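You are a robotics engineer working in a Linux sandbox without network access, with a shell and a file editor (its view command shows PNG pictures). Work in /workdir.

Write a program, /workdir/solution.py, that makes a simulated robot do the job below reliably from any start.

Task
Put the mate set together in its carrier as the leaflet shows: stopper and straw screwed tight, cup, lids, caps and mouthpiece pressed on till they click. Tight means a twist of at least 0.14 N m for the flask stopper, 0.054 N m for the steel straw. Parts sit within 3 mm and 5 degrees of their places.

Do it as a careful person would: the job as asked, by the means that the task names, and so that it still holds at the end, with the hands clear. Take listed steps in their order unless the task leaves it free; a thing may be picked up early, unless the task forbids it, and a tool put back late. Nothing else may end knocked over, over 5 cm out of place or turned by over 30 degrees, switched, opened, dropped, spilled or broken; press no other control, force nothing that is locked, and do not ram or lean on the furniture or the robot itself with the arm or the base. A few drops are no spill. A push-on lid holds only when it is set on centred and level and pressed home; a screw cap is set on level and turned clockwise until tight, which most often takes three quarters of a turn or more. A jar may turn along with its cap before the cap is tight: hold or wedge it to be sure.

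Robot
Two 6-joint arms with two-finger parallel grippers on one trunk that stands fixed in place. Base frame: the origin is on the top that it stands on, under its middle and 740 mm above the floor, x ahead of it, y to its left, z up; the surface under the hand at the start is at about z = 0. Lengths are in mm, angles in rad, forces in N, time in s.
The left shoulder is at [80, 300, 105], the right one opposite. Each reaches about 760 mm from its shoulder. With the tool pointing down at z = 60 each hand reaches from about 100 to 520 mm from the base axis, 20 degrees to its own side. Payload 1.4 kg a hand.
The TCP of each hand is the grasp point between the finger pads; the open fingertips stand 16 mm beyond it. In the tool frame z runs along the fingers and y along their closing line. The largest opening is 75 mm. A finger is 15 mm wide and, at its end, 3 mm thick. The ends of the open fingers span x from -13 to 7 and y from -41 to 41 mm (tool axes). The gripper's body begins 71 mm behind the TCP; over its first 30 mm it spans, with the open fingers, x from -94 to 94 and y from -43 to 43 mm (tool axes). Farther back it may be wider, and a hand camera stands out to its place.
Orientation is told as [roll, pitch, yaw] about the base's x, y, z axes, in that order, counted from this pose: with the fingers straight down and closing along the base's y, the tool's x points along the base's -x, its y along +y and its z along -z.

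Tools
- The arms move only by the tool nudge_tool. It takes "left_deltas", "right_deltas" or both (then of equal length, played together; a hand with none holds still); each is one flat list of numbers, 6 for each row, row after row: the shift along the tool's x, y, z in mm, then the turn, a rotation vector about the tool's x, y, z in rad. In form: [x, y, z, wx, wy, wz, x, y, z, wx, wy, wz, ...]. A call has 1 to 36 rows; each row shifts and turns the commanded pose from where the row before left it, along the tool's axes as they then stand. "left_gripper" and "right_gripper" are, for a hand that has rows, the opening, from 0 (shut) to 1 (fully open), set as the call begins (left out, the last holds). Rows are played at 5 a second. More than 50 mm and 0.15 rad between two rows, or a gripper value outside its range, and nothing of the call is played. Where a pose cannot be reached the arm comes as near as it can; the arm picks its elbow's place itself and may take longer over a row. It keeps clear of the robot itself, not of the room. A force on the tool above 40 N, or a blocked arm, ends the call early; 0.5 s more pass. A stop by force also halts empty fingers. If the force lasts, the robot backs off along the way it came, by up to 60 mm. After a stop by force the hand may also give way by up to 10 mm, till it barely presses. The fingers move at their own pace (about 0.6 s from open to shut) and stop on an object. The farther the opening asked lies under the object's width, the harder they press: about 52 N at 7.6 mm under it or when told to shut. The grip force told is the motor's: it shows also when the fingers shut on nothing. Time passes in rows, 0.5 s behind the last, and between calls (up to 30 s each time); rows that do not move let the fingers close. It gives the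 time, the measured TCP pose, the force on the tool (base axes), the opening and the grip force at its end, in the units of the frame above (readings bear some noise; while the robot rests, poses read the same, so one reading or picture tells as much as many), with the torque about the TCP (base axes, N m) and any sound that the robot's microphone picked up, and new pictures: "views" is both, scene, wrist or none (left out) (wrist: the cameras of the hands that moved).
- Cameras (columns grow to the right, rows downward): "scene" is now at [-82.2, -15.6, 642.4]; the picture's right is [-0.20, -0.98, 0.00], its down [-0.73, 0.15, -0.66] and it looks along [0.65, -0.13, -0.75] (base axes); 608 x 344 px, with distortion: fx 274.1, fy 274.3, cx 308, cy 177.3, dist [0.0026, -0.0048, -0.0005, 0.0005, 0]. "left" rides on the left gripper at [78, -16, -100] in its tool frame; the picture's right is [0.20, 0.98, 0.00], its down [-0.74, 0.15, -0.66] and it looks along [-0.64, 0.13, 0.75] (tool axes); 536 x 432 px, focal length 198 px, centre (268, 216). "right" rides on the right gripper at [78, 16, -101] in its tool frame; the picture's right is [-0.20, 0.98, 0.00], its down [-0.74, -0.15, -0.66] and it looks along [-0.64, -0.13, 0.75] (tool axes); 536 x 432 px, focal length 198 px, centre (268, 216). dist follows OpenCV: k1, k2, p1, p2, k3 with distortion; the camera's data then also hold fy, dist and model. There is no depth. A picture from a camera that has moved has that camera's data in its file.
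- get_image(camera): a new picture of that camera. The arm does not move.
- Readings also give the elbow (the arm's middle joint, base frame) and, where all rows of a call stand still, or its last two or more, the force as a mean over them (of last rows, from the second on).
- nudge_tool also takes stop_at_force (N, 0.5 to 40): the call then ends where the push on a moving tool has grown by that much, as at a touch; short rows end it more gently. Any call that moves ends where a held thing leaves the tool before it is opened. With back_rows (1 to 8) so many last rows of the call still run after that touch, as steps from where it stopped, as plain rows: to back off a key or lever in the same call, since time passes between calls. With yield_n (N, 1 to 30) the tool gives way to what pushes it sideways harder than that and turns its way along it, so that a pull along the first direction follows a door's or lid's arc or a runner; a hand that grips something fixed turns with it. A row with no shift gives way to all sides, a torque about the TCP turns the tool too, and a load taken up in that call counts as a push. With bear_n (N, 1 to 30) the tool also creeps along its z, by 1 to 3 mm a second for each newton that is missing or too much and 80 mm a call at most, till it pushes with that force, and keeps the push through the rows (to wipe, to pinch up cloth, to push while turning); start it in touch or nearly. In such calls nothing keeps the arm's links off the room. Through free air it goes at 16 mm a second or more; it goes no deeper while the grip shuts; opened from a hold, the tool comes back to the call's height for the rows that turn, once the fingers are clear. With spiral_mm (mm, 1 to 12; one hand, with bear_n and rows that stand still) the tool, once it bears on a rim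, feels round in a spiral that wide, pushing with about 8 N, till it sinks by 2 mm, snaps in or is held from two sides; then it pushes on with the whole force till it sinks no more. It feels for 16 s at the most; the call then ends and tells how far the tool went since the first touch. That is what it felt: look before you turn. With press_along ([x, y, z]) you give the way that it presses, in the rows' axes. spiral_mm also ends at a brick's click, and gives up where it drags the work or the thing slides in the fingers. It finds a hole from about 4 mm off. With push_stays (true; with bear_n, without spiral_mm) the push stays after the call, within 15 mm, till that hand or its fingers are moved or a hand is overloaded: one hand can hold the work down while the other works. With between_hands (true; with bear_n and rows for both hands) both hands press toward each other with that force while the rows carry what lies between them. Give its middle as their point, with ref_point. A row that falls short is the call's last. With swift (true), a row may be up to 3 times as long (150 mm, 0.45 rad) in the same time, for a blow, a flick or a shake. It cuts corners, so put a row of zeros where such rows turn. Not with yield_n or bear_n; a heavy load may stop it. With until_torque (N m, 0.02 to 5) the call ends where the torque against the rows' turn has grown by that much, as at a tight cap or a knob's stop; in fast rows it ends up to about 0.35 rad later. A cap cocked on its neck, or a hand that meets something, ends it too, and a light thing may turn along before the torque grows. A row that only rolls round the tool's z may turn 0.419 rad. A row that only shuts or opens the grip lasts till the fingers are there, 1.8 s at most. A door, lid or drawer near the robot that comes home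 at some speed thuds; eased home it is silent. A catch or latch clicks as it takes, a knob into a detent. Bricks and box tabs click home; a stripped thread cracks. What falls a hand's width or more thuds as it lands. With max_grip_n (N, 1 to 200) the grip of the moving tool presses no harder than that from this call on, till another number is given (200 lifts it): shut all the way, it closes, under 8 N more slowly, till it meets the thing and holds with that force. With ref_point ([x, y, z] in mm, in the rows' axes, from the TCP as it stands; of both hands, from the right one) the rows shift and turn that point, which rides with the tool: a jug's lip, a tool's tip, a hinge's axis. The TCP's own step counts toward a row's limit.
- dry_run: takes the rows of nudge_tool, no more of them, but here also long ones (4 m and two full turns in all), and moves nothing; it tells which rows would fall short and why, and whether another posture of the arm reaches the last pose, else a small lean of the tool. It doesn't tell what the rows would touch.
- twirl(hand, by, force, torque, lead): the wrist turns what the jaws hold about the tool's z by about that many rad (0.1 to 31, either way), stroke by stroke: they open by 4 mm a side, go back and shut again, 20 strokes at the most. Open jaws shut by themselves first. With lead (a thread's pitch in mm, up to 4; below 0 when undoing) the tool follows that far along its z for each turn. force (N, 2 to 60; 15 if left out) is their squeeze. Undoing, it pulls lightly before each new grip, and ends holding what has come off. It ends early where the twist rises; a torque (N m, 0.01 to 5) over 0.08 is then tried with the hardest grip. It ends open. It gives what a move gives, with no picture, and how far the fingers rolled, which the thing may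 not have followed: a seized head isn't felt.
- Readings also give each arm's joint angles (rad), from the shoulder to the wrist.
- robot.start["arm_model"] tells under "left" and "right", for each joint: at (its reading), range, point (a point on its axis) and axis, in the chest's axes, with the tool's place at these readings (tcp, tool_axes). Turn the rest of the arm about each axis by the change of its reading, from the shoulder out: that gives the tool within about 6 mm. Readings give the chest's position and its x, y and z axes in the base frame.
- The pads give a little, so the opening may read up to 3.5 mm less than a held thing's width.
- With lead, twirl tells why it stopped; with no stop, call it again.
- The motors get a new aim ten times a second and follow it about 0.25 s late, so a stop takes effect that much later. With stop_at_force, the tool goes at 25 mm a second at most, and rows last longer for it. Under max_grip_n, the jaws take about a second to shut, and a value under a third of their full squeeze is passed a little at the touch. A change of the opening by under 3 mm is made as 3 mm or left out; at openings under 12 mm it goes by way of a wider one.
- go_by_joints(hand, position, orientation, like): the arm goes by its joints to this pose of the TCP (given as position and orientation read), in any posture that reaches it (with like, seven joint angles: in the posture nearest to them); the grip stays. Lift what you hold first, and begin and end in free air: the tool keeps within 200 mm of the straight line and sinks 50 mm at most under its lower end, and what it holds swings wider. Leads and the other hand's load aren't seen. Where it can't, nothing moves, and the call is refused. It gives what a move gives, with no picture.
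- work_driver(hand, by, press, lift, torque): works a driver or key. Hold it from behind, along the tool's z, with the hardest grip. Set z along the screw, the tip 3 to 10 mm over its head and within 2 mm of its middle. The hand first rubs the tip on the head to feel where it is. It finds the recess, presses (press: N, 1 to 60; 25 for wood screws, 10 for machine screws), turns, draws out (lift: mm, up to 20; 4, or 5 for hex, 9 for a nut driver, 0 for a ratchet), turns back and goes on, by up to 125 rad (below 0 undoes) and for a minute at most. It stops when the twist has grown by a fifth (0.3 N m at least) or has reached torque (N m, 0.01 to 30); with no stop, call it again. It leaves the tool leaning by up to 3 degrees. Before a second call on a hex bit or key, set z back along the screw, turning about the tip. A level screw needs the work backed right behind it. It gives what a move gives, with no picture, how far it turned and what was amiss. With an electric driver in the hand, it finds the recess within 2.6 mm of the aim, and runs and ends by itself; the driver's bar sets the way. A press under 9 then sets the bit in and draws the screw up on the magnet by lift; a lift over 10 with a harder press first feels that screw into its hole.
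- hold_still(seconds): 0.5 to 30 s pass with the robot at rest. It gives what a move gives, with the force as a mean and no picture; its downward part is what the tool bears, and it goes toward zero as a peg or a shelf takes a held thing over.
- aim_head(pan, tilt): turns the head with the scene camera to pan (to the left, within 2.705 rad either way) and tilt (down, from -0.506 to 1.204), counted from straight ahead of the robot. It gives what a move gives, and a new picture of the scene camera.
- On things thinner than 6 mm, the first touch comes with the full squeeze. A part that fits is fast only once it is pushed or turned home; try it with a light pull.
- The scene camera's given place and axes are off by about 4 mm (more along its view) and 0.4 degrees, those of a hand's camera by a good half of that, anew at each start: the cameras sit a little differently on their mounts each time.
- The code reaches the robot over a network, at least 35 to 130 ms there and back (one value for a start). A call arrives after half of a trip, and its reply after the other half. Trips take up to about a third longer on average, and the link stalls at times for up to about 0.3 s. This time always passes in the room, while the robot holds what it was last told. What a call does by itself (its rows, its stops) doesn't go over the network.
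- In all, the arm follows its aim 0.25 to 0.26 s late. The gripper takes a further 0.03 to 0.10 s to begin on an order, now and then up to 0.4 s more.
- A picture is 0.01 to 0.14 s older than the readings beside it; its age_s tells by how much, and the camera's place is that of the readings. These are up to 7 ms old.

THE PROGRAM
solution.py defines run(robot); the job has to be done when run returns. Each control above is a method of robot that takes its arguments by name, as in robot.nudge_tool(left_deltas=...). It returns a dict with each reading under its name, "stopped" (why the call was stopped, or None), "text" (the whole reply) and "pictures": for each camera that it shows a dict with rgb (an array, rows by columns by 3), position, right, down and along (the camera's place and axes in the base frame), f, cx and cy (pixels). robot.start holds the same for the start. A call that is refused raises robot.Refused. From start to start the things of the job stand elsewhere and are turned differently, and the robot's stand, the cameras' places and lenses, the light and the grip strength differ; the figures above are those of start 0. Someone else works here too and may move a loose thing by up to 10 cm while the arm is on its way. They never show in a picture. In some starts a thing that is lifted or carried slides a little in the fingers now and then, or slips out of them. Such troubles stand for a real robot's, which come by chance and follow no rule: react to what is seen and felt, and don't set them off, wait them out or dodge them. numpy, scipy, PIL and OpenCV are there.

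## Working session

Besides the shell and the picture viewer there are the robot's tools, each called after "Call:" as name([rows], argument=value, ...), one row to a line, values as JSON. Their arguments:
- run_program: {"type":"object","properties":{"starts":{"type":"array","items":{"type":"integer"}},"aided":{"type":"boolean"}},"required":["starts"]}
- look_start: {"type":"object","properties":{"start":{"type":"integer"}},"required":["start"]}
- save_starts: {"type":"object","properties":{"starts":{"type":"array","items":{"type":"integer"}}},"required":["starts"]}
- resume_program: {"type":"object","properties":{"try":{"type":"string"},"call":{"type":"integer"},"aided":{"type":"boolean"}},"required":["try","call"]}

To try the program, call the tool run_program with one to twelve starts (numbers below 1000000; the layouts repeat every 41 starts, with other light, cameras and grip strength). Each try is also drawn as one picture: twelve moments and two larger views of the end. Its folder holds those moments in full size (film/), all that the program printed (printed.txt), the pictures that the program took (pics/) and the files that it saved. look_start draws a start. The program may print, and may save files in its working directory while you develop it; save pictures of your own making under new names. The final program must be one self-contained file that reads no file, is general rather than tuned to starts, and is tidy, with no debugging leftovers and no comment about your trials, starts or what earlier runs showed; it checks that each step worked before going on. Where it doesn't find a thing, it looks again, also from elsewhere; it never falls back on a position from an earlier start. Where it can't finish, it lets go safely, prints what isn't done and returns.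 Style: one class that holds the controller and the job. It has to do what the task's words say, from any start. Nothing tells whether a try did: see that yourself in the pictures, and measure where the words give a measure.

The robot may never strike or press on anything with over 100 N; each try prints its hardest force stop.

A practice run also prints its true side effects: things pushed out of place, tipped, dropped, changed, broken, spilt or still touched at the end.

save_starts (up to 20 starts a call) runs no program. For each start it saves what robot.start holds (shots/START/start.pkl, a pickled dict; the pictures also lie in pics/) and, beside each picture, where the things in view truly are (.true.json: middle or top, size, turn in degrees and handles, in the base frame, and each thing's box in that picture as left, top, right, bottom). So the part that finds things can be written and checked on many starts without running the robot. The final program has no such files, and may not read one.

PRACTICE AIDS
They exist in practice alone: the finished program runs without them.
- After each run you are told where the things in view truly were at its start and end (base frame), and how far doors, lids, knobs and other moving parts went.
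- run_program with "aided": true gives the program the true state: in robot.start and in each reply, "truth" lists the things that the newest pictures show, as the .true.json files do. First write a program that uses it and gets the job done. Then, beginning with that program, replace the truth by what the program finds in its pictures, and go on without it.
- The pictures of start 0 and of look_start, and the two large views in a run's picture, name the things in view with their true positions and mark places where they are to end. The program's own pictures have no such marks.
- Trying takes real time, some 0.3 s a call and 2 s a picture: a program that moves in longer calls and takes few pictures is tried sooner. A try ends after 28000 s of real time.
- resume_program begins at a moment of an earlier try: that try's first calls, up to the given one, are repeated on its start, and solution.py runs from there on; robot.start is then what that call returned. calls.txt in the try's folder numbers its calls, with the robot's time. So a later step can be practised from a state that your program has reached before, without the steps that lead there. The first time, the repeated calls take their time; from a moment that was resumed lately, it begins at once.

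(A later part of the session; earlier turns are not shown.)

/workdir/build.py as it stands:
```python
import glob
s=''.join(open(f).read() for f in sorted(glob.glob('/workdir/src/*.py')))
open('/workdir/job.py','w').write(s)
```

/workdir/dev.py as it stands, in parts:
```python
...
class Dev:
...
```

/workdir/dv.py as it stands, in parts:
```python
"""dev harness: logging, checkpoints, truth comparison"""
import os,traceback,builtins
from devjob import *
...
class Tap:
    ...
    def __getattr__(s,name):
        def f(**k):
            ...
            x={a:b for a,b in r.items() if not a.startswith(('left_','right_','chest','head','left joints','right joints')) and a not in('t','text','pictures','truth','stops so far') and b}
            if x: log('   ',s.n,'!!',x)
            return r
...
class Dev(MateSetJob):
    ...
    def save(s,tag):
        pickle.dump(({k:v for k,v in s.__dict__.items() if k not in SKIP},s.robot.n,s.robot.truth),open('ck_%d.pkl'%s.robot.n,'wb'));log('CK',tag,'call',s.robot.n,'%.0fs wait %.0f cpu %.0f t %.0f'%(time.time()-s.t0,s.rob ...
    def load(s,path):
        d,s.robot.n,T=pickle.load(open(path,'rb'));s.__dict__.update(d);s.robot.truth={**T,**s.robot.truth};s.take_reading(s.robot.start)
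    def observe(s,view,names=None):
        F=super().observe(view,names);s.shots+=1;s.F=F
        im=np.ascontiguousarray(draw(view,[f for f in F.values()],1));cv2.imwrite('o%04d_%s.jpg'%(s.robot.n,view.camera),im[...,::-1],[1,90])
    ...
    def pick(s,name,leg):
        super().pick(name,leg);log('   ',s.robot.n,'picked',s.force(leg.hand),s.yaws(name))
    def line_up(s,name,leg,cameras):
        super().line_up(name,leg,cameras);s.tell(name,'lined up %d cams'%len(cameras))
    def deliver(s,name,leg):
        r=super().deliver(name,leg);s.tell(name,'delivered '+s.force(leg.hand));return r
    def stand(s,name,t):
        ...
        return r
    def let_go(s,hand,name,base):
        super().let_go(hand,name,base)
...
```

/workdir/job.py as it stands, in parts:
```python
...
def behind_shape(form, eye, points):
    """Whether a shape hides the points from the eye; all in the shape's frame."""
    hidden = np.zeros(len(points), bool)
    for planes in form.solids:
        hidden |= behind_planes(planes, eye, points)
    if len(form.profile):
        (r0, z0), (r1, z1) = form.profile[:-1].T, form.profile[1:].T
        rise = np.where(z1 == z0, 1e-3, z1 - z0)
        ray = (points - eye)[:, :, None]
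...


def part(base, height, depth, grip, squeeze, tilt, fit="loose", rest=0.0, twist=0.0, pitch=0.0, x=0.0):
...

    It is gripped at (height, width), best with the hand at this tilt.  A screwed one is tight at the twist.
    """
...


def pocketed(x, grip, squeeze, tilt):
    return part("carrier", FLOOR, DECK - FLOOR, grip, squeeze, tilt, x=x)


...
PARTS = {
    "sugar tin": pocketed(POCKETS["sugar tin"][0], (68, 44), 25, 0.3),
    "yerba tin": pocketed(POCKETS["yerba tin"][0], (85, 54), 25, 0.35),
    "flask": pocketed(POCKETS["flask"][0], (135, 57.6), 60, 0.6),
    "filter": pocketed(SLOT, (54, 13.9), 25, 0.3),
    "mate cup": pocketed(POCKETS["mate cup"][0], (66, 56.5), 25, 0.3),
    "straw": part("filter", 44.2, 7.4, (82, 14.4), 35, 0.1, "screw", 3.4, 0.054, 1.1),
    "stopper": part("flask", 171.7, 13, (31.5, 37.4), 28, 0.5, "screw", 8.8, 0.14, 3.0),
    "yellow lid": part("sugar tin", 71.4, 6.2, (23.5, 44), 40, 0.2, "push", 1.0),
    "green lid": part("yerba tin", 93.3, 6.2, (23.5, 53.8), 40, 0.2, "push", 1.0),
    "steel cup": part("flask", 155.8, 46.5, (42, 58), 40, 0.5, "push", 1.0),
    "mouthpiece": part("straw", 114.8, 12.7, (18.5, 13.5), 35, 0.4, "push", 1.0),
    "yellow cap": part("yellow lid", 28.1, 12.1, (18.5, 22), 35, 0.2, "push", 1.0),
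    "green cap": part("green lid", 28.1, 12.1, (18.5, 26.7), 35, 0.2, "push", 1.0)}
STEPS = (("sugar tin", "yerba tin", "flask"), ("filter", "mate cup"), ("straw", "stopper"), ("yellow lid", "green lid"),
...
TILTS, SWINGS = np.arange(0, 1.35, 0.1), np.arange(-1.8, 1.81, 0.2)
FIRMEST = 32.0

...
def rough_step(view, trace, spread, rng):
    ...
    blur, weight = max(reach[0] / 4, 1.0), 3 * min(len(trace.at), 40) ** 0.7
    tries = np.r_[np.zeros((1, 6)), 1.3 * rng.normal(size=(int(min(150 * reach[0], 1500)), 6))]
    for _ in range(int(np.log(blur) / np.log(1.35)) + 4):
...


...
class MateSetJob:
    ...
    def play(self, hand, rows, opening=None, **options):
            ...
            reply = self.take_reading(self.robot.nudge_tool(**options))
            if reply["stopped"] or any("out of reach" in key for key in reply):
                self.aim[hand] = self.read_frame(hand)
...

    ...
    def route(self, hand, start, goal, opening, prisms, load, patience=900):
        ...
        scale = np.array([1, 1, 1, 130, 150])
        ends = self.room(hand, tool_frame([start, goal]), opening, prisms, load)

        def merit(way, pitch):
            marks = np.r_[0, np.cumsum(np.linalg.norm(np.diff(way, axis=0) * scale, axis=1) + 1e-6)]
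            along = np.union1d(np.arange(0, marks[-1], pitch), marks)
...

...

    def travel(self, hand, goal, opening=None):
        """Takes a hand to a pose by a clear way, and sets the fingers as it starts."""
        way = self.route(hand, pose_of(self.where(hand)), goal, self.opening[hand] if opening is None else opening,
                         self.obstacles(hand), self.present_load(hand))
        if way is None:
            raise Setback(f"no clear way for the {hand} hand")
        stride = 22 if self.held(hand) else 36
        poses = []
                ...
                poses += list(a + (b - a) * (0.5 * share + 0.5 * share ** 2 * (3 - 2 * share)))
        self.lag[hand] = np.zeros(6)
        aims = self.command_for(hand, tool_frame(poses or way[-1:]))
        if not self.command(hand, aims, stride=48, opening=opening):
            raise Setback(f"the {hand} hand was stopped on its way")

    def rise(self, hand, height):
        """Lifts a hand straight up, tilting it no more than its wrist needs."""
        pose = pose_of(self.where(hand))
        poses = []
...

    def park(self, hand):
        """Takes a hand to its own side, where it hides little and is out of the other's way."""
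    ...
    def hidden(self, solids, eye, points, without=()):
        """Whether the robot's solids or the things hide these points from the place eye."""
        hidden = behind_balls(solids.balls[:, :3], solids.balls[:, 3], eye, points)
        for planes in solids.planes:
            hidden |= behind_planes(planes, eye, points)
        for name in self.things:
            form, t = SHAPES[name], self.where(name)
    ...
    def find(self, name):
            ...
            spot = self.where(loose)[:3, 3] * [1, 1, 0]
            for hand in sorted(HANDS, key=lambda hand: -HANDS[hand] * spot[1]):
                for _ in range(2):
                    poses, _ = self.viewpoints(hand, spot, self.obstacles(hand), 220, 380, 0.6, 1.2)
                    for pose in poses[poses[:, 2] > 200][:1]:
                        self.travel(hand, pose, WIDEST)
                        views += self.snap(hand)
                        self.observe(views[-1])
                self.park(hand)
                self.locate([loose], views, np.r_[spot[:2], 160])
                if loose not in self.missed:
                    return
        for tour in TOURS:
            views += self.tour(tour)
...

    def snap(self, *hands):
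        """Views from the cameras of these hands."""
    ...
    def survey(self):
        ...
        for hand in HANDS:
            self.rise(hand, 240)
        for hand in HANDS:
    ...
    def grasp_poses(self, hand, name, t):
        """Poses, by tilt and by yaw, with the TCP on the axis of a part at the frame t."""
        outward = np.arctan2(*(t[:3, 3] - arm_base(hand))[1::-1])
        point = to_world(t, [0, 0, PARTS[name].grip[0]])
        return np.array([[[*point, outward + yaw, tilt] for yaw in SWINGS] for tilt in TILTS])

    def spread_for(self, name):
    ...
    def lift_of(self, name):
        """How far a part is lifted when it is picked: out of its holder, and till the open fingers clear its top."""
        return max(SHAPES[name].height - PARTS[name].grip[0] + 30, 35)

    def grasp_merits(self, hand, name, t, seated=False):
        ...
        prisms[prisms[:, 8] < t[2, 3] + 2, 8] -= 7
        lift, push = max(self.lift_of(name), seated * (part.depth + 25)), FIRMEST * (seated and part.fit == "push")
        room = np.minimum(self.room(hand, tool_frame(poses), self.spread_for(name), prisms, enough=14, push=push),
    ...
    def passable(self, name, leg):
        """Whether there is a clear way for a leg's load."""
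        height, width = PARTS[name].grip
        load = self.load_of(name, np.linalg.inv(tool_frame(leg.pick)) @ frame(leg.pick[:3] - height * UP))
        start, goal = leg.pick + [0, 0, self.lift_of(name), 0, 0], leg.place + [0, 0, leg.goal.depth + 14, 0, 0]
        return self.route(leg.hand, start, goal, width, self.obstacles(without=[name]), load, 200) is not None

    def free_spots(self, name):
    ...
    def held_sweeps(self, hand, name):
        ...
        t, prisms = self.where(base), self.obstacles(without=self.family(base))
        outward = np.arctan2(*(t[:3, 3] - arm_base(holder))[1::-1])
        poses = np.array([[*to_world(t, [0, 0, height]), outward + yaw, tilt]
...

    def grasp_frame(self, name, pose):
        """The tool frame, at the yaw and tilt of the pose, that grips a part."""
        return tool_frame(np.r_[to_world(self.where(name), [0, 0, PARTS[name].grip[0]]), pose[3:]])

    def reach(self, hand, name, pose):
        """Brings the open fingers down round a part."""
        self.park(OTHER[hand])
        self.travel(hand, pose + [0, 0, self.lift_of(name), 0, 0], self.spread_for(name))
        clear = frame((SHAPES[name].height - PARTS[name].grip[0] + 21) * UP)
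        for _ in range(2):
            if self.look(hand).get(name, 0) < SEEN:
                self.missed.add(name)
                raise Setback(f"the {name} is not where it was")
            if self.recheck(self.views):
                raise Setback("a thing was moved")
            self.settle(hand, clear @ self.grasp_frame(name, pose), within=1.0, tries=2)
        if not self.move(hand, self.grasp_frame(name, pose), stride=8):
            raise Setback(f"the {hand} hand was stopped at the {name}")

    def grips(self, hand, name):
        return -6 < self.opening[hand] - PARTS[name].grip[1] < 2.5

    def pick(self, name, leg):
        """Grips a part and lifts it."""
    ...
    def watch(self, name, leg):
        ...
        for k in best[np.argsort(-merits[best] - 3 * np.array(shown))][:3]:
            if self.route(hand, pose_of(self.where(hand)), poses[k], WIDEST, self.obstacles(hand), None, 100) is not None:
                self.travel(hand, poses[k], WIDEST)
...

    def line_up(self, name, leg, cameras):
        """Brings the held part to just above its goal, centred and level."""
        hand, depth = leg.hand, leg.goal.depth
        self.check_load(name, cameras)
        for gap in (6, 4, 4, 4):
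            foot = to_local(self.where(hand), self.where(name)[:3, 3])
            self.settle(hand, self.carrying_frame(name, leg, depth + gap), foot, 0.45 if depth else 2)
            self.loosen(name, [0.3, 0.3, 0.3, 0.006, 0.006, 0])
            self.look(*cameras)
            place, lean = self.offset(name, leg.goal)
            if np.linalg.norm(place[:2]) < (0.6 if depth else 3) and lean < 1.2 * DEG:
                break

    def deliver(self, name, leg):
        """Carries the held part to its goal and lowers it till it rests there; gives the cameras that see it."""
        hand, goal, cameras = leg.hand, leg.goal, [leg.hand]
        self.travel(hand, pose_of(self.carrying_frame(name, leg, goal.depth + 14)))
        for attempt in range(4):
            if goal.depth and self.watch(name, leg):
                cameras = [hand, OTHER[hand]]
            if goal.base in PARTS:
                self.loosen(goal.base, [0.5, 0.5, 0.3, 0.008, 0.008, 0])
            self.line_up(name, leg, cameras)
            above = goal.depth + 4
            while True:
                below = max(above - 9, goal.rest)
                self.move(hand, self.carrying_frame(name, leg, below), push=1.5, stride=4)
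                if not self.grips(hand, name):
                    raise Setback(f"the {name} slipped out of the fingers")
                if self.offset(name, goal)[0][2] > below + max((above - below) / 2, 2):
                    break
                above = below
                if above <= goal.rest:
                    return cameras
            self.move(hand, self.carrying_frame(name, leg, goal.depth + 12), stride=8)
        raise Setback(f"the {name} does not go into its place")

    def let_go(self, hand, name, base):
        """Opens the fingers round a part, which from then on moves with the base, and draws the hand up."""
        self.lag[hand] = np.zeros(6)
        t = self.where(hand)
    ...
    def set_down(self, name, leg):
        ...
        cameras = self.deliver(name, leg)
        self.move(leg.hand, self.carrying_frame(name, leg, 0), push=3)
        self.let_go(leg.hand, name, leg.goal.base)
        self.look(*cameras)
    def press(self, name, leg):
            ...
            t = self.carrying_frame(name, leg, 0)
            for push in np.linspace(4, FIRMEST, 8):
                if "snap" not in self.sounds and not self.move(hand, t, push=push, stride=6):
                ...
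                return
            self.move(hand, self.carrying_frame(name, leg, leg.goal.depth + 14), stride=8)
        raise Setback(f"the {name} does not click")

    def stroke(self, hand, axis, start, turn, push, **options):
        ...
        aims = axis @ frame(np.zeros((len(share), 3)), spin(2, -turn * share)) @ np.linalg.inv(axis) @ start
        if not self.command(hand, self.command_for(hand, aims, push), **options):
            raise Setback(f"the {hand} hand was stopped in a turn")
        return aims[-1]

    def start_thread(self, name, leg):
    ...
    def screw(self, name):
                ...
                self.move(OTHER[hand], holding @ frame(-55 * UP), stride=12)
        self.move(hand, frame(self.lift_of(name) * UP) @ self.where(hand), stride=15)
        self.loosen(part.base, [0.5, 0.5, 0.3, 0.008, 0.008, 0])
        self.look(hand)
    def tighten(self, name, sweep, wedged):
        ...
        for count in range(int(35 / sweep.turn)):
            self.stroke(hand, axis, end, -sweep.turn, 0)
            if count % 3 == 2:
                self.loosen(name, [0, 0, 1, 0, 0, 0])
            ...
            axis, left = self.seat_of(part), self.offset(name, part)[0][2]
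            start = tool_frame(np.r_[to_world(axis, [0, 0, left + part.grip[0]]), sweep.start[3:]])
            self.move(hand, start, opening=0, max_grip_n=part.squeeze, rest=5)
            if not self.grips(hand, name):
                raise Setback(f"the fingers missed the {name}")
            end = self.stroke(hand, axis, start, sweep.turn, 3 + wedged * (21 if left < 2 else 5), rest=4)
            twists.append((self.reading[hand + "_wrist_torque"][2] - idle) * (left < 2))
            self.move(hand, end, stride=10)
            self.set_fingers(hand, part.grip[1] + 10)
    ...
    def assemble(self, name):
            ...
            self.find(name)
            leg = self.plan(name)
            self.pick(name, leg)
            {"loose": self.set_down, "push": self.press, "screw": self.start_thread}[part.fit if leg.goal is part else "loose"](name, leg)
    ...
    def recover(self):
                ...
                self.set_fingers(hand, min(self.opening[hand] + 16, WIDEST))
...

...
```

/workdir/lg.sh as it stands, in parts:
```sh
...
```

View /workdir/v/a.png

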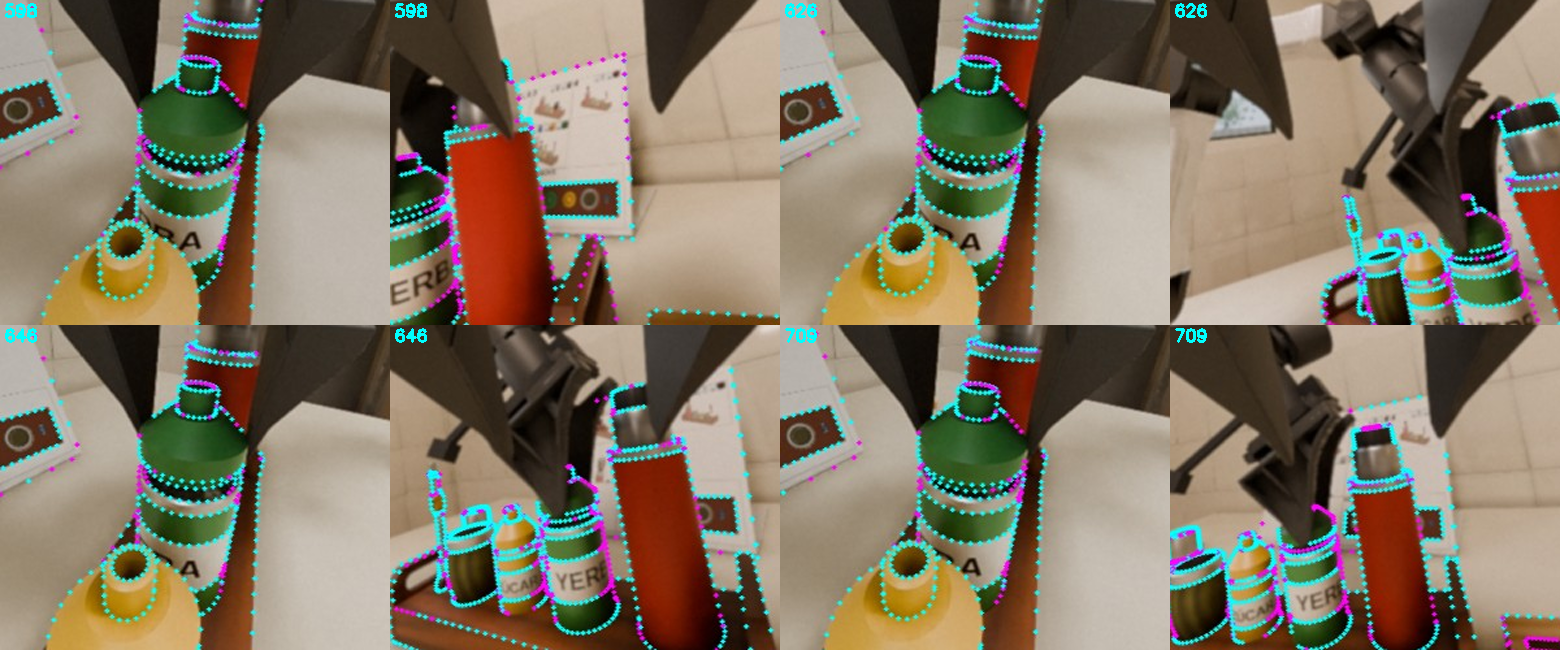

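```bash
cd /workdir && python - <<'EOF'
import cv2,glob,numpy as np
from mont import mont
a=cv2.imread('runs/004_start0/pics/004_right.png')[::-1,::-1,::-1];b=cv2.imread('runs/004_start0/pics/009_right.png')[::-1,::-1,::-1]
z=lambda p,x,y:cv2.resize(p[y-40:y+40,x-50:x+50],(700,560),interpolation=cv2.INTER_CUBIC)
mont([z(a,115,250),z(b,245,232)],'v/a.png',2,1,['',''])
EOF
```

```text
(no output)
```

View /workdir/v/a.png

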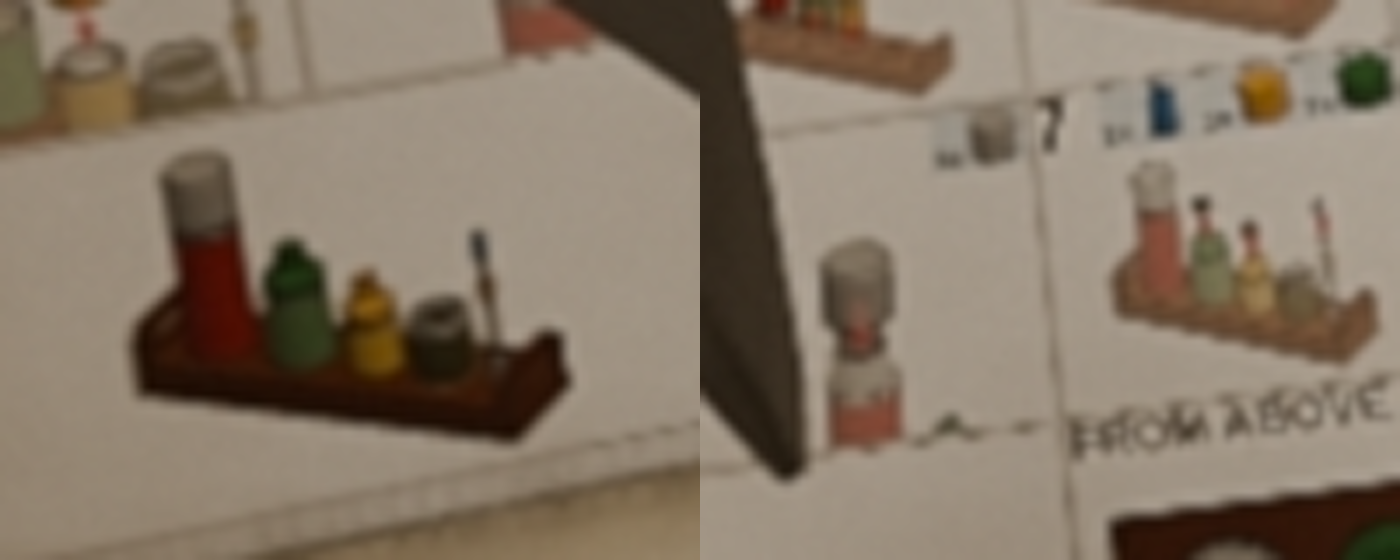

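```bash
cd /workdir
python - <<'EOF'
def sub(f,a,b,n=1):
    p='/workdir/src/'+f;s=open(p).read();assert s.count(a)>=1,(f,a);open(p,'w').write(s.replace(a,b) if n==0 else s.replace(a,b,n))
sub('25_pictures.py',"size=(int(min(150 * reach[0], 1500)), 6)","size=(int(np.clip(150 * reach[0], 40, 1500)), 6)")
sub('22_parts.py','''    It is gripped at (height, width), best with the hand at this tilt.''','''    It is pinched at (height, width), best with the hand at this tilt.''')
for a,b in (("(68, 44)","(60, 44)"),("(85, 54)","(77, 54)"),("(135, 57.6)","(127, 57.6)"),("(54, 13.9)","(45.5, 13.9)"),("(66, 56.5)","(57, 56.5)"),("(82, 14.4)","(75, 14.4)"),
            ('171.7, 13, (31.5, 37.4), 28, 0.5, "screw", 8.8','171.2, 13.5, (23.5, 37.4), 35, 0.5, "screw", 9.0'),
            ('71.4, 6.2, (23.5, 44), 40, 0.2, "push", 1.0','71.4, 6.2, (16.3, 44), 45, 0.2, "push", 1.0'),('(23.5, 53.8), 40','(16.3, 53.8), 45'),
            ('155.8, 46.5, (42, 58)','155.8, 28.9, (34, 58)'),("(18.5, 13.5)","(11, 13.5)"),("(18.5, 22)","(10.8, 22)"),("(18.5, 26.7)","(10.8, 26.7)"),("FIRMEST = 32.0","FIRMEST, PINCH = 36.0, 11.0")): sub('22_parts.py',a,b)
sub('22_parts.py','''def pocketed(''','''def pinching(name, t, yaw, tilt):
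    """The poses, at these yaws and tilts, that have the fingertips' pinch point on the axis of a part at the frame t."""
    poses = np.stack(np.broadcast_arrays(*to_world(t, [0, 0, PARTS[name].grip[0]]), yaw, tilt), -1)
    poses[..., :3] -= PINCH * tool_frame(poses)[..., :3, 2]
    return poses


def pocketed(''')
# motion
sub('40_motion.py','''            if reply["stopped"] or any("out of reach" in key for key in reply):''','''            if reply["stopped"]:''')
sub('40_motion.py','''        way = self.route(hand, pose_of(self.where(hand)), goal, self.opening[hand] if opening is None else opening,
                         self.obstacles(hand), self.present_load(hand))
        if way is None:
            raise Setback(f"no clear way for the {hand} hand")
''','''        width = self.opening[hand] if opening is None else opening
        way = self.route(hand, pose_of(self.where(hand)), goal, width, self.obstacles(hand), self.present_load(hand))
        if way is None:
            raise Setback(f"no clear way for the {hand} hand")
''')
sub('40_motion.py','''        ends = self.room(hand, tool_frame([start, goal]), opening, prisms, load)
''','''        ends = self.room(hand, tool_frame([start, goal]), opening, prisms, load)
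        if ends[1] < -2:
            return None
''')
sub('40_motion.py','''        if not self.command(hand, aims, stride=48, opening=opening):
            raise Setback(f"the {hand} hand was stopped on its way")
''','''        if not self.command(hand, aims, stride=48, opening=opening):
            raise Setback(f"the {hand} hand was stopped on its way")
        if np.abs(self.joints[hand] - joint_angles(hand, aims[-1])).max() > 0.07:
            self.aim[hand] = self.read_frame(hand)
            self.command(hand, aims[-1:])
''')
s=open('/workdir/src/40_motion.py').read()
a=s.index('    def rise(');b=s.index('    def park(')
s=s[:a]+'''    def raised(self, hand, pose, by):
        """A pose that is higher by so much, and tilted no more than the wrist needs there."""
        options = pose + np.array([[0, 0, by, 0, tilt] for tilt in np.arange(30) * 0.03])
        return options[np.argmax(self.room(hand, tool_frame(options), WIDEST, []) > 3)]

    def rise(self, hand, by):
        """Lifts an empty hand straight up."""
        pose = pose_of(self.where(hand))
        poses = [self.raised(hand, pose, z) for z in np.linspace(0, by, int(by / 13) + 2)[1:]]
        self.command(hand, self.command_for(hand, tool_frame(poses)))

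'''+s[b:]
open('/workdir/src/40_motion.py','w').write(s)
sub('50_seeing.py','self.rise(hand, 240)','self.rise(hand, max(240 - self.where(hand)[2, 3], 10))')
sub('50_seeing.py','''            for hand in sorted(HANDS, key=lambda hand: -HANDS[hand] * spot[1]):
                for _ in range(2):
                    poses, _ = self.viewpoints(hand, spot, self.obstacles(hand), 220, 380, 0.6, 1.2)
                    for pose in poses[poses[:, 2] > 200][:1]:
                        self.travel(hand, pose, WIDEST)
                        views += self.snap(hand)
                        self.observe(views[-1])
                self.park(hand)
                self.locate([loose], views, np.r_[spot[:2], 160])
                if loose not in self.missed:
                    return
''','''            views += self.look_around(spot, 200, 220, 380, 0.6, 1.2)
            self.locate([loose], views, np.r_[spot[:2], 160])
            if loose not in self.missed:
                return
''')
sub('50_seeing.py','''    def snap(self, *hands):''','''    def look_around(self, target, lowest, *limits):
        """Views of a target from up to four sides, taken by hands that stay above the lowest height."""
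        views, sides = [], []
        for hand in sorted(HANDS, key=lambda hand: -HANDS[hand] * target[1]):
            self.park(OTHER[hand])
            poses, lenses = self.viewpoints(hand, target, self.obstacles(hand), *limits)
            solids, most = self.robot_solids(hand), len(views) + 3
            for pose, lens in zip(poses, lenses):
                side = bearing_of(lens - target)
                if (len(views) < min(most, 4) and pose[2] > lowest and all(abs(wrapped(side - other)) > 0.5 for other in sides)
                        and not self.hidden(None, lens, target[None], self.missed | {"filter"})[0]
                        and self.passes(hand, pose)):
                    self.travel(hand, pose, WIDEST)
                    views += self.snap(hand)
                    self.observe(views[-1])
                    sides.append(side)
        return views

    def orient(self, name, views):
        """Turns the estimate of a flat thing, which looks alike from many sides, to the yaw that suits the views best."""
        t, parent = self.where(name), self.things[name].parent
        for view in views:
            view.free = np.ones(view.image.shape[:2], np.float32)
        yaws = wrapped(np.arange(20) * np.pi / 20, np.pi)
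        scores = [sum(self.best_shift(name, [view], t @ standing(0, 0, yaw), 0.4, 0.8)[0] for view in views) for yaw in yaws]
        if abs(yaws[np.argmax(scores)]) > 0.2:
            self.put(name, t @ standing(0, 0, yaws[np.argmax(scores)]), [1, 1, 0.5, 0.01, 0.01, 0.1], parent)
        return scores

    def snap(self, *hands):''')
sub('50_seeing.py','''            solids, most = self.robot_solids(hand), len(views) + 3''','''            most = len(views) + 3''')
sub('50_seeing.py','''        hidden = behind_balls(solids.balls[:, :3], solids.balls[:, 3], eye, points)
        for planes in solids.planes:
            hidden |= behind_planes(planes, eye, points)
''','''        hidden = np.zeros(len(points), bool)
        if solids:
            hidden = behind_balls(solids.balls[:, :3], solids.balls[:, 3], eye, points)
            for planes in solids.planes:
                hidden |= behind_planes(planes, eye, points)
''')
sub('40_motion.py','''    def travel(self''','''    def passes(self, hand, goal):
        """Whether an empty hand readily finds a way to a pose."""
        return self.route(hand, pose_of(self.where(hand)), goal, WIDEST, self.obstacles(hand), None, 60) is not None

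    def travel(self''')
# plans
sub('55_plans.py','''        """Poses, by tilt and by yaw, with the TCP on the axis of a part at the frame t."""
        outward = np.arctan2(*(t[:3, 3] - arm_base(hand))[1::-1])
        point = to_world(t, [0, 0, PARTS[name].grip[0]])
        return np.array([[[*point, outward + yaw, tilt] for yaw in SWINGS] for tilt in TILTS])
''','''        """Poses, by tilt and by yaw, that grip a part at the frame t."""
        return pinching(name, t, bearing_of(t[:3, 3] - arm_base(hand)) + SWINGS, TILTS[:, None])
''')
sub('55_plans.py','''        return max(SHAPES[name].height - PARTS[name].grip[0] + 30, 35)
''','''        return max(SHAPES[name].height - PARTS[name].grip[0] + 21, 35)

    def entry_of(self, name, goal):
        """The height over its goal at which a part is clear of all that stands on the goal's base."""
        return goal.depth + 14 + 16 * (name == "steel cup" and goal.depth > 0)
''')
sub('55_plans.py','seated * (part.depth + 25))','seated * (self.entry_of(name, part) + 11))')
sub('55_plans.py','''        height, width = PARTS[name].grip
        load = self.load_of(name, np.linalg.inv(tool_frame(leg.pick)) @ frame(leg.pick[:3] - height * UP))
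        start, goal = leg.pick + [0, 0, self.lift_of(name), 0, 0], leg.place + [0, 0, leg.goal.depth + 14, 0, 0]
        return self.route(leg.hand, start, goal, width, self.obstacles(without=[name]), load, 200) is not None
''','''        load = self.load_of(name, np.linalg.inv(tool_frame(leg.pick)) @ self.where(name))
        start, goal = leg.pick + [0, 0, self.lift_of(name), 0, 0], leg.place + [0, 0, self.entry_of(name, leg.goal), 0, 0]
        return self.route(leg.hand, start, goal, PARTS[name].grip[1], self.obstacles(without=[name]), load, 200) is not None
''')
sub('55_plans.py','''outward = np.arctan2(*(t[:3, 3] - arm_base(holder))[1::-1])''','''outward = bearing_of(t[:3, 3] - arm_base(holder))''')
# handling
s=open('/workdir/src/60_handling.py').read()
a=s.index('    def grasp_frame(');b=s.index('    def grips(')
s=s[:a]+'''    def grasp_frame(self, name, pose):
        """The tool frame, at the yaw and tilt of the pose, that grips a part."""
        return tool_frame(pinching(name, self.where(name), *pose[3:]))

    def reach(self, hand, name, pose):
        """Brings the open fingers down round a part."""
        self.park(OTHER[hand])
        hover = self.raised(hand, pose, self.lift_of(name) + 3)
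        self.travel(hand, hover, self.spread_for(name))
        clear = frame((SHAPES[name].height - PARTS[name].grip[0] + 12) * UP)
        for _ in range(2):
            if self.look(hand).get(name, 0) < SEEN:
                self.missed.add(name)
                raise Setback(f"the {name} is not where it was")
            if self.recheck(self.views):
                raise Setback("a thing was moved")
            self.settle(hand, clear @ self.grasp_frame(name, hover), within=1.2, tries=2)
        if not self.move(hand, frame(5 * UP) @ self.grasp_frame(name, pose), stride=8):
            raise Setback(f"the {hand} hand was stopped at the {name}")
        self.look(hand)
        self.settle(hand, self.grasp_frame(name, pose), PINCH * UP, within=0.7, tries=3)

'''+s[b:]
a=s.index('    def line_up(');b=s.index('    def let_go(')
s=s[:a]+'''    def line_up(self, name, leg, cameras):
        """Brings the held part to just above its goal, centred and level."""
        hand, depth = leg.hand, leg.goal.depth
        entry = self.entry_of(name, leg.goal) - 8
        for height in [entry] + [depth + 3.5] * 4:
            foot = to_local(self.where(hand), self.where(name)[:3, 3])
            self.settle(hand, self.carrying_frame(name, leg, height), foot, 0.45 if depth else 2)
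            self.loosen(name, [0.3, 0.3, 0.3, 0.006, 0.006, 0])
            self.look(*cameras)
            place, lean = self.offset(name, leg.goal)
            if np.linalg.norm(place[:2]) < (0.55 if depth else 3) and lean < 1.2 * DEG and height < depth + 8:
                break

    def lower(self, name, leg):
        """Lowers the held part till it rests on something, and bears on it lightly."""
        hand, goal = leg.hand, leg.goal
        start, end = self.offset(name, goal)[0][2], goal.rest - (2 if goal.depth else 12)
        for height in np.linspace(start, end, int((start - end) / 6) + 2)[1:]:
            self.move(hand, self.carrying_frame(name, leg, height), stride=2.5)
            if not self.grips(hand, name):
                raise Setback(f"the {name} slipped out of the fingers")
            if self.offset(name, goal)[0][2] > height + 4.5:
                break
        self.move(hand, self.carrying_frame(name, leg, self.offset(name, goal)[0][2]), push=3, stride=4)

    def deliver(self, name, leg):
        """Carries the held part to its goal and lowers it till it rests there; gives the cameras that see it."""
        hand, goal, cameras = leg.hand, leg.goal, [leg.hand]
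        self.park(OTHER[hand])
        self.travel(hand, pose_of(self.carrying_frame(name, leg, self.entry_of(name, goal))))
        for attempt in range(4):
            if goal.depth and self.watch(name, leg):
                cameras = [hand, OTHER[hand]]
            if goal.base in PARTS:
                self.loosen(goal.base, [0.5, 0.5, 0.3, 0.008, 0.008, 0])
            self.check_load(name, cameras)
            if self.recheck(self.views):
                raise Setback("a thing was moved")
            if name == "filter" and attempt:
                self.orient(name, self.views)
            if self.room(hand, self.carrying_frame(name, leg, 8), PARTS[name].grip[1], self.obstacles(without=[goal.base])) < 0:
                raise Setback(f"no room for the hand with the {name}")
            self.line_up(name, leg, cameras)
            self.lower(name, leg)
            if not goal.depth:
                return cameras
            self.loosen(name, [0.3, 0.3, 0.8, 0.006, 0.006, 0])
            self.look(*cameras)
            if self.offset(name, goal)[0][2] < goal.rest + min(0.6 * (goal.depth - goal.rest), 5):
                return cameras
            self.move(hand, self.carrying_frame(name, leg, self.entry_of(name, goal)), stride=8)
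        raise Setback(f"the {name} does not go into its place")

'''+s[b:]
open('/workdir/src/60_handling.py','w').write(s)
sub('60_handling.py','''            if self.route(hand, pose_of(self.where(hand)), poses[k], WIDEST, self.obstacles(hand), None, 100) is not None:''','''            if self.passes(hand, poses[k]):''')
sub('60_handling.py','''        self.lag[hand] = np.zeros(6)
        t = self.where(hand)
        self.move(hand, t)
        self.put(name, self.where(name), [0.8, 0.8, 1.5, 0.02, 0.02, 0.05 * (name == "filter")], base)
        self.set_fingers(hand, self.spread_for(name))
        self.move(hand, frame(self.lift_of(name) * UP) @ t, stride=15)
''','''        self.lag[hand] = np.zeros(6)
        self.move(hand, self.where(hand))
        self.put(name, self.where(name), [0.8, 0.8, 1.5, 0.02, 0.02, 0.05 * (name == "filter")], base)
        self.set_fingers(hand, self.spread_for(name))
        self.rise(hand, self.lift_of(name))
''')
sub('60_handling.py','''        self.move(leg.hand, self.carrying_frame(name, leg, 0), push=3)
        self.let_go''','''        self.let_go''')
sub('60_handling.py','np.linspace(4, FIRMEST, 8)','np.linspace(6, FIRMEST, 8)')
sub('60_handling.py','self.carrying_frame(name, leg, leg.goal.depth + 14), stride=8)\n        raise Setback(f"the {name} does not click")','self.carrying_frame(name, leg, self.entry_of(name, leg.goal)), stride=8)\n        raise Setback(f"the {name} does not click")')
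sub('60_handling.py','''        self.move(hand, frame(self.lift_of(name) * UP) @ self.where(hand), stride=15)
        self.loosen(part.base''','''        self.rise(hand, self.lift_of(name))
        self.loosen(part.base''')
sub('60_handling.py','''        if not self.command(hand, self.command_for(hand, aims, push), **options):
            raise Setback(f"the {hand} hand was stopped in a turn")
        return aims[-1]
''','''        if self.command(hand, self.command_for(hand, aims, push), **options):
            return aims[-1]
        if "until_torque" not in options:
            raise Setback(f"the {hand} hand was stopped in a turn")
        return self.where(hand)
''')
sub('60_handling.py','''            self.stroke(hand, axis, end, -sweep.turn, 0)
''','''            self.stroke(hand, axis, end, wrapped(pose_of(end)[3] - sweep.start[3]), 0)
''')
sub('60_handling.py','''            start = tool_frame(np.r_[to_world(axis, [0, 0, left + part.grip[0]]), sweep.start[3:]])
''','''            start = tool_frame(pinching(name, axis @ frame(left * UP), *sweep.start[3:]))
''')
sub('60_handling.py','''(21 if left < 2 else 5), rest=4)
            twists.append((self.reading[hand + "_wrist_torque"][2] - idle) * (left < 2))
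''','''(21 if left < 2 else 5), rest=4, until_torque=2.2 * part.twist)
            twist = 2 * part.twist if self.reading["stopped"] else self.reading[hand + "_wrist_torque"][2] - idle
            twists.append(twist * (left < 2))
''')
sub('80_job.py','''            leg = self.plan(name)
''','''            if name == "filter":
                self.orient(name, self.look_around(to_world(self.where(name), 22 * UP), 60, 120, 220, 0.35, 0.9))
            leg = self.plan(name)
''')
sub('80_job.py','self.rise(hand, min(self.where(hand)[2, 3] + 50, 250))','self.rise(hand, np.clip(250 - self.where(hand)[2, 3], 5, 50))')

p='/workdir/dv.py';s=open(p).read()
s=s.replace('''        F=super().observe(view,names);''','''        pickle.dump(({k:v for k,v in s.__dict__.items() if k not in SKIP},view.raw,s.robot.truth),open('s%04d_%s.pkl'%(s.robot.n,view.camera),'wb'))
        F=super().observe(view,names);''')
s=s.replace('''    def observe(s''','''    def view_from(s,camera,picture):
        v=super().view_from(camera,picture);v.raw={k:(cv2.imencode('.png',x)[1] if k=='rgb' else x) for k,x in picture.items()};return v
    def orient(s,name,views):
        y=heading(s.where(name))/DEG;r=super().orient(name,views);log('   ',s.robot.n,'orient %d views %.0f -> %.0f'%(len(views),y,heading(s.where(name))/DEG),s.yaws(name),np.array(r));return r
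    def lower(s,name,leg):
        super().lower(name,leg);s.tell(name,'lowered '+s.force(leg.hand))
    def observe(s''',1)
s=s.replace("'%.0fs wait %.0f cpu %.0f t %.0f'%(time.time()-s.t0,s.robot.wait,time.process_time(),s.reading['t'])","'%.0fs wait %.0f cpu %.0f t %.0f rss %d'%(time.time()-s.t0,s.robot.wait,time.process_time(),s.reading['t'],resource.getrusage(0).ru_maxrss/1000)").replace("import os,","import os,resource,")
s=s.replace("log('   ',s.robot.n,'picked',s.force(leg.hand),s.yaws(name))","log('   ',s.robot.n,'picked',s.force(leg.hand),s.yaws(name),'pinch',to_local(s.where(name),to_world(s.where(leg.hand),PINCH*UP)).round(1))")
s=s.replace("s.tell(name,'delivered '+s.force(leg.hand))","s.tell(name,'delivered')")
s=s.replace("if x: log('   ',s.n,'!!',x)","if x: log('   ',s.n,'!!',r['stopped'] or x)")
open(p,'w').write(s)
EOF
python build.py && python -c "import dv" && cat > solution.py <<'EOF'
import sys,os
os.environ['OMP_NUM_THREADS']='1'
sys.path.insert(0,'/workdir')
from dv import *
import job
class X(Dev):
    def lower(s,name,leg):
        super().lower(name,leg);h=leg.hand
        if leg.goal is PARTS[name] and PARTS[name].fit=='push' and s.offset(name,leg.goal)[0][2]>4:
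            for k in range(16):
                s.look('left','right');z=s.offset(name,leg.goal)[0][2];s.tell(name,'probe '+s.force(h))
                if z<3 or 'snap' in s.sounds: break
                s.move(h,s.carrying_frame(name,leg,z),push=min(4+3*k,28),stride=4)
def f(J):
    J.survey()
    h='left';p=pose_of(J.where(h));a=J.aim[h]
    J.command(h,[J.command_for(h,tool_frame(p+[0,0,0,0,-0.6]))]);log('far',J.reading['left_position'],J.reading['left_orientation'])
    J.command(h,[a]);log('back',(J.read_frame(h)-a)[:3,3],rotation_vector(J.read_frame(h)[:3,:3].T@a[:3,:3]));J.aim[h]=a
    J.travel(h,p+[0,0,5,0,0])
    x=J.robot.start['right_position'][0]
    for name in ['flask','steel cup','filter','straw','mouthpiece','sugar tin','yellow lid','yellow cap','yerba tin','green lid','green cap']:
        for k in range(2):
            try: J.assemble(name);break
            except Setback: J.recover()
def run(robot):
    J=X(robot)
    try: f(J)
    except Exception: log(traceback.format_exc());print(traceback.format_exc()[-300:])
EOF
(for i in $(seq 1 200); do free -m | awk '/Mem/{print $3}'; sleep 10; done > /tmp/mem.txt &)
```

```text
(no output)
```

Call:
run_program(starts=[0,4,6,7], aided=true)

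```text
start 0: the program ran to its end; ended at 1219 s after 565 calls; force stops 0; side effects: none; picture: runs/024_start0/film.png
truly, at the start (base frame, mm): mate carrier middle [239.0, -145.0, 37.0], turned -82.0 degrees; red flask middle [608.0, 150.0, 93.0], turned -174.0 degrees; yerba tin middle [319.0, 141.0, 50.0], turned -108.0 degrees; sugar tin middle [524.0, -549.0, 39.0], turned 8.0 degrees; wooden mate cup middle [383.0, -258.0, 44.0], turned -99.0 degrees; straw filter middle [364.0, -11.0, 26.0], turned 33.0 degrees; flask stopper middle [505.0, 247.0, 16.0], turned -27.0 degrees; steel flask cup middle [377.0, 55.0, 27.0], turned 104.0 degrees; green pouring lid middle [543.0, 339.0, 21.0], turned -67.0 degrees; green spout cap middle [451.0, 42.0, 9.0], turned -159.0 degrees; yellow pouring lid middle [421.0, -75.0, 21.0], turned 120.0 degrees; yellow spout cap middle [463.0, -324.0, 9.0], turned -69.0 degrees; steel straw middle [353.0, -457.0, 72.0], turned -112.0 degrees; blue mouthpiece middle [334.0, -503.0, 42.0], turned -112.0 degrees; straw holder middle [353.0, -457.0, 20.0], turned -22.0 degrees; leaflet middle [652.0, -155.0, 133.0], turned -92.0 degrees
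truly, at the end (base frame, mm): mate carrier middle [239.0, -145.0, 37.0], turned -82.0 degrees; red flask middle [223.0, -22.0, 107.0], turned 138.0 degrees; yerba tin middle [232.0, -100.0, 64.0], turned -50.0 degrees; sugar tin middle [242.0, -169.0, 53.0], turned 72.0 degrees; wooden mate cup middle [383.0, -258.0, 44.0], turned -99.0 degrees; straw filter middle [259.0, -289.0, 40.0], turned -83.0 degrees; flask stopper middle [505.0, 247.0, 16.0], turned -27.0 degrees; steel flask cup middle [223.0, -22.0, 198.0], turned 104.0 degrees; green pouring lid middle [232.0, -100.0, 128.0], turned -63.0 degrees; green spout cap middle [232.0, -100.0, 145.0], turned -117.0 degrees; yellow pouring lid middle [242.0, -169.0, 106.0], turned 123.0 degrees; yellow spout cap middle [242.0, -169.0, 123.0], turned -41.0 degrees; steel straw middle [259.0, -289.0, 125.0], turned -113.0 degrees; blue mouthpiece middle [259.0, -289.0, 188.0], turned -94.0 degrees; straw holder middle [352.0, -456.0, 20.0], turned -22.0 degrees; leaflet middle [652.0, -155.0, 133.0], turned -92.0 degrees

start 4: the program ran to its end; ended at 1359 s after 610 calls; force stops 0; side effects: none; picture: runs/024_start4/film.png
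truly, at the start (base frame, mm): mate carrier middle [261.0, 22.0, 37.0], turned 174.0 degrees; red flask middle [372.0, 352.0, 93.0], turned 157.0 degrees; yerba tin middle [201.0, 195.0, 50.0], turned -146.0 degrees; sugar tin middle [80.0, -147.0, 39.0], turned -176.0 degrees; wooden mate cup middle [508.0, -373.0, 44.0], turned -57.0 degrees; straw filter middle [192.0, -76.0, 26.0], turned -49.0 degrees; flask stopper middle [320.0, 202.0, 16.0], turned -5.0 degrees; steel flask cup middle [546.0, 302.0, 27.0], turned 19.0 degrees; green pouring lid middle [414.0, 223.0, 21.0], turned 26.0 degrees; green spout cap middle [300.0, 292.0, 9.0], turned -84.0 degrees; yellow pouring lid middle [419.0, -91.0, 21.0], turned 108.0 degrees; yellow spout cap middle [344.0, -106.0, 9.0], turned 168.0 degrees; steel straw middle [229.0, -367.0, 72.0], turned -126.0 degrees; straw holder middle [229.0, -367.0, 20.0], turned -36.0 degrees; leaflet middle [607.0, -23.0, 133.0], turned -92.0 degrees
truly, at the end (base frame, mm): mate carrier middle [261.0, 22.0, 37.0], turned 174.0 degrees; red flask middle [384.0, 9.0, 107.0], turned 110.0 degrees; yerba tin middle [307.0, 17.0, 64.0], turned -158.0 degrees; sugar tin middle [238.0, 24.0, 53.0], turned -162.0 degrees; wooden mate cup middle [508.0, -373.0, 44.0], turned -57.0 degrees; straw filter middle [117.0, 38.0, 40.0], turned -6.0 degrees; flask stopper middle [320.0, 202.0, 16.0], turned -5.0 degrees; steel flask cup middle [384.0, 9.0, 198.0], turned -24.0 degrees; green pouring lid middle [307.0, 17.0, 128.0], turned 24.0 degrees; green spout cap middle [307.0, 17.0, 145.0], turned -96.0 degrees; yellow pouring lid middle [238.0, 24.0, 106.0], turned 139.0 degrees; yellow spout cap middle [238.0, 24.0, 123.0],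 turned 155.0 degrees; steel straw middle [117.0, 38.0, 122.0], turned 35.0 degrees; blue mouthpiece middle [117.0, 38.0, 185.0], turned 27.0 degrees; leaflet middle [607.0, -23.0, 133.0], turned -92.0 degrees; straw holder middle [229.0, -367.0, 20.0], turned -36.0 degrees

start 6: the program ran to its end; ended at 1530 s after 683 calls; force stops 0; side effects: none; picture: runs/024_start6/film.png
truly, at the start (base frame, mm): mate carrier middle [249.0, -21.0, 37.0], turned 1.0 degrees; red flask middle [574.0, 253.0, 93.0], turned -29.0 degrees; yerba tin middle [466.0, 183.0, 50.0], turned -151.0 degrees; wooden mate cup middle [510.0, -98.0, 44.0], turned 90.0 degrees; straw filter middle [274.0, -235.0, 26.0], turned -99.0 degrees; flask stopper middle [447.0, 371.0, 16.0], turned -42.0 degrees; steel flask cup middle [363.0, 405.0, 27.0], turned 157.0 degrees; green pouring lid middle [197.0, 217.0, 21.0], turned -122.0 degrees; green spout cap middle [291.0, 161.0, 9.0], turned -15.0 degrees; yellow pouring lid middle [391.0, -145.0, 21.0], turned -130.0 degrees; yellow spout cap middle [305.0, -187.0, 9.0], turned 37.0 degrees; steel straw middle [470.0, -366.0, 72.0], turned -76.0 degrees; straw holder middle [470.0, -366.0, 20.0], turned 14.0 degrees; leaflet middle [668.0, -121.0, 133.0], turned -87.0 degrees
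truly, at the end (base frame, mm): mate carrier middle [249.0, -21.0, 37.0], turned 1.0 degrees; red flask middle [126.0, -24.0, 107.0], turned -97.0 degrees; yerba tin middle [202.0, -22.0, 64.0], turned 135.0 degrees; sugar tin middle [273.0, -21.0, 53.0], turned -65.0 degrees; wooden mate cup middle [510.0, -98.0, 44.0], turned 90.0 degrees; straw filter middle [395.0, -17.0, 40.0], turned 1.0 degrees; flask stopper middle [447.0, 371.0, 16.0], turned -42.0 degrees; steel flask cup middle [126.0, -24.0, 198.0], turned 57.0 degrees; green pouring lid middle [202.0, -22.0, 128.0], turned 179.0 degrees; green spout cap middle [202.0, -22.0, 145.0], turned -119.0 degrees; yellow pouring lid middle [273.0, -21.0, 106.0], turned -103.0 degrees; yellow spout cap middle [273.0, -21.0, 123.0], turned 64.0 degrees; steel straw middle [395.0, -17.0, 122.0], turned -5.0 degrees; blue mouthpiece middle [395.0, -17.0, 185.0], turned -24.0 degrees; straw holder middle [470.0, -366.0, 20.0], turned 13.0 degrees

start 7: the program ran to its end; ended at 1292 s after 618 calls; force stops 0; side effects: none; picture: runs/024_start7/film.png
truly, at the start (base frame, mm): mate carrier middle [166.0, 44.0, 37.0], turned -102.0 degrees; red flask middle [639.0, 426.0, 93.0], turned -100.0 degrees; yerba tin middle [409.0, 235.0, 50.0], turned -158.0 degrees; sugar tin middle [506.0, -93.0, 39.0], turned 22.0 degrees; wooden mate cup middle [373.0, -105.0, 44.0], turned 116.0 degrees; straw filter middle [280.0, -209.0, 26.0], turned 140.0 degrees; flask stopper middle [414.0, 600.0, 16.0], turned -56.0 degrees; steel flask cup middle [469.0, 453.0, 27.0], turned 149.0 degrees; green pouring lid middle [379.0, 368.0, 21.0], turned -10.0 degrees; green spout cap middle [394.0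, -4.0, 9.0], turned -180.0 degrees; yellow pouring lid middle [442.0, 132.0, 21.0], turned -173.0 degrees; yellow spout cap middle [528.0, -263.0, 9.0], turned -108.0 degrees; steel straw middle [383.0, -252.0, 72.0], turned -90.0 degrees; blue mouthpiece middle [383.0, -302.0, 42.0], turned -90.0 degrees; straw holder middle [383.0, -252.0, 20.0], turned 0.0 degrees; leaflet middle [672.0, 74.0, 133.0], turned -92.0 degrees
truly, at the end (base frame, mm): mate carrier middle [166.0, 44.0, 37.0], turned -102.0 degrees; red flask middle [193.0, 166.0, 107.0], turned -124.0 degrees; yerba tin middle [176.0, 89.0, 64.0], turned 137.0 degrees; sugar tin middle [162.0, 20.0, 53.0], turned 57.0 degrees; wooden mate cup middle [373.0, -105.0, 44.0], turned 116.0 degrees; straw filter middle [135.0, -99.0, 40.0], turned -104.0 degrees; flask stopper middle [414.0, 600.0, 16.0], turned -56.0 degrees; steel flask cup middle [193.0, 166.0, 198.0], turned 146.0 degrees; green pouring lid middle [176.0, 89.0, 128.0], turned -95.0 degrees; green spout cap middle [176.0, 89.0, 145.0], turned -103.0 degrees; yellow pouring lid middle [162.0, 20.0, 106.0], turned 141.0 degrees; yellow spout cap middle [162.0, 20.0, 123.0], turned -41.0 degrees; steel straw middle [135.0, -99.0, 125.0], turned -64.0 degrees; blue mouthpiece middle [298.0, -270.0, 7.0], turned -124.0 degrees; straw holder middle [382.0, -252.0, 20.0], turned 0.0 degrees
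```

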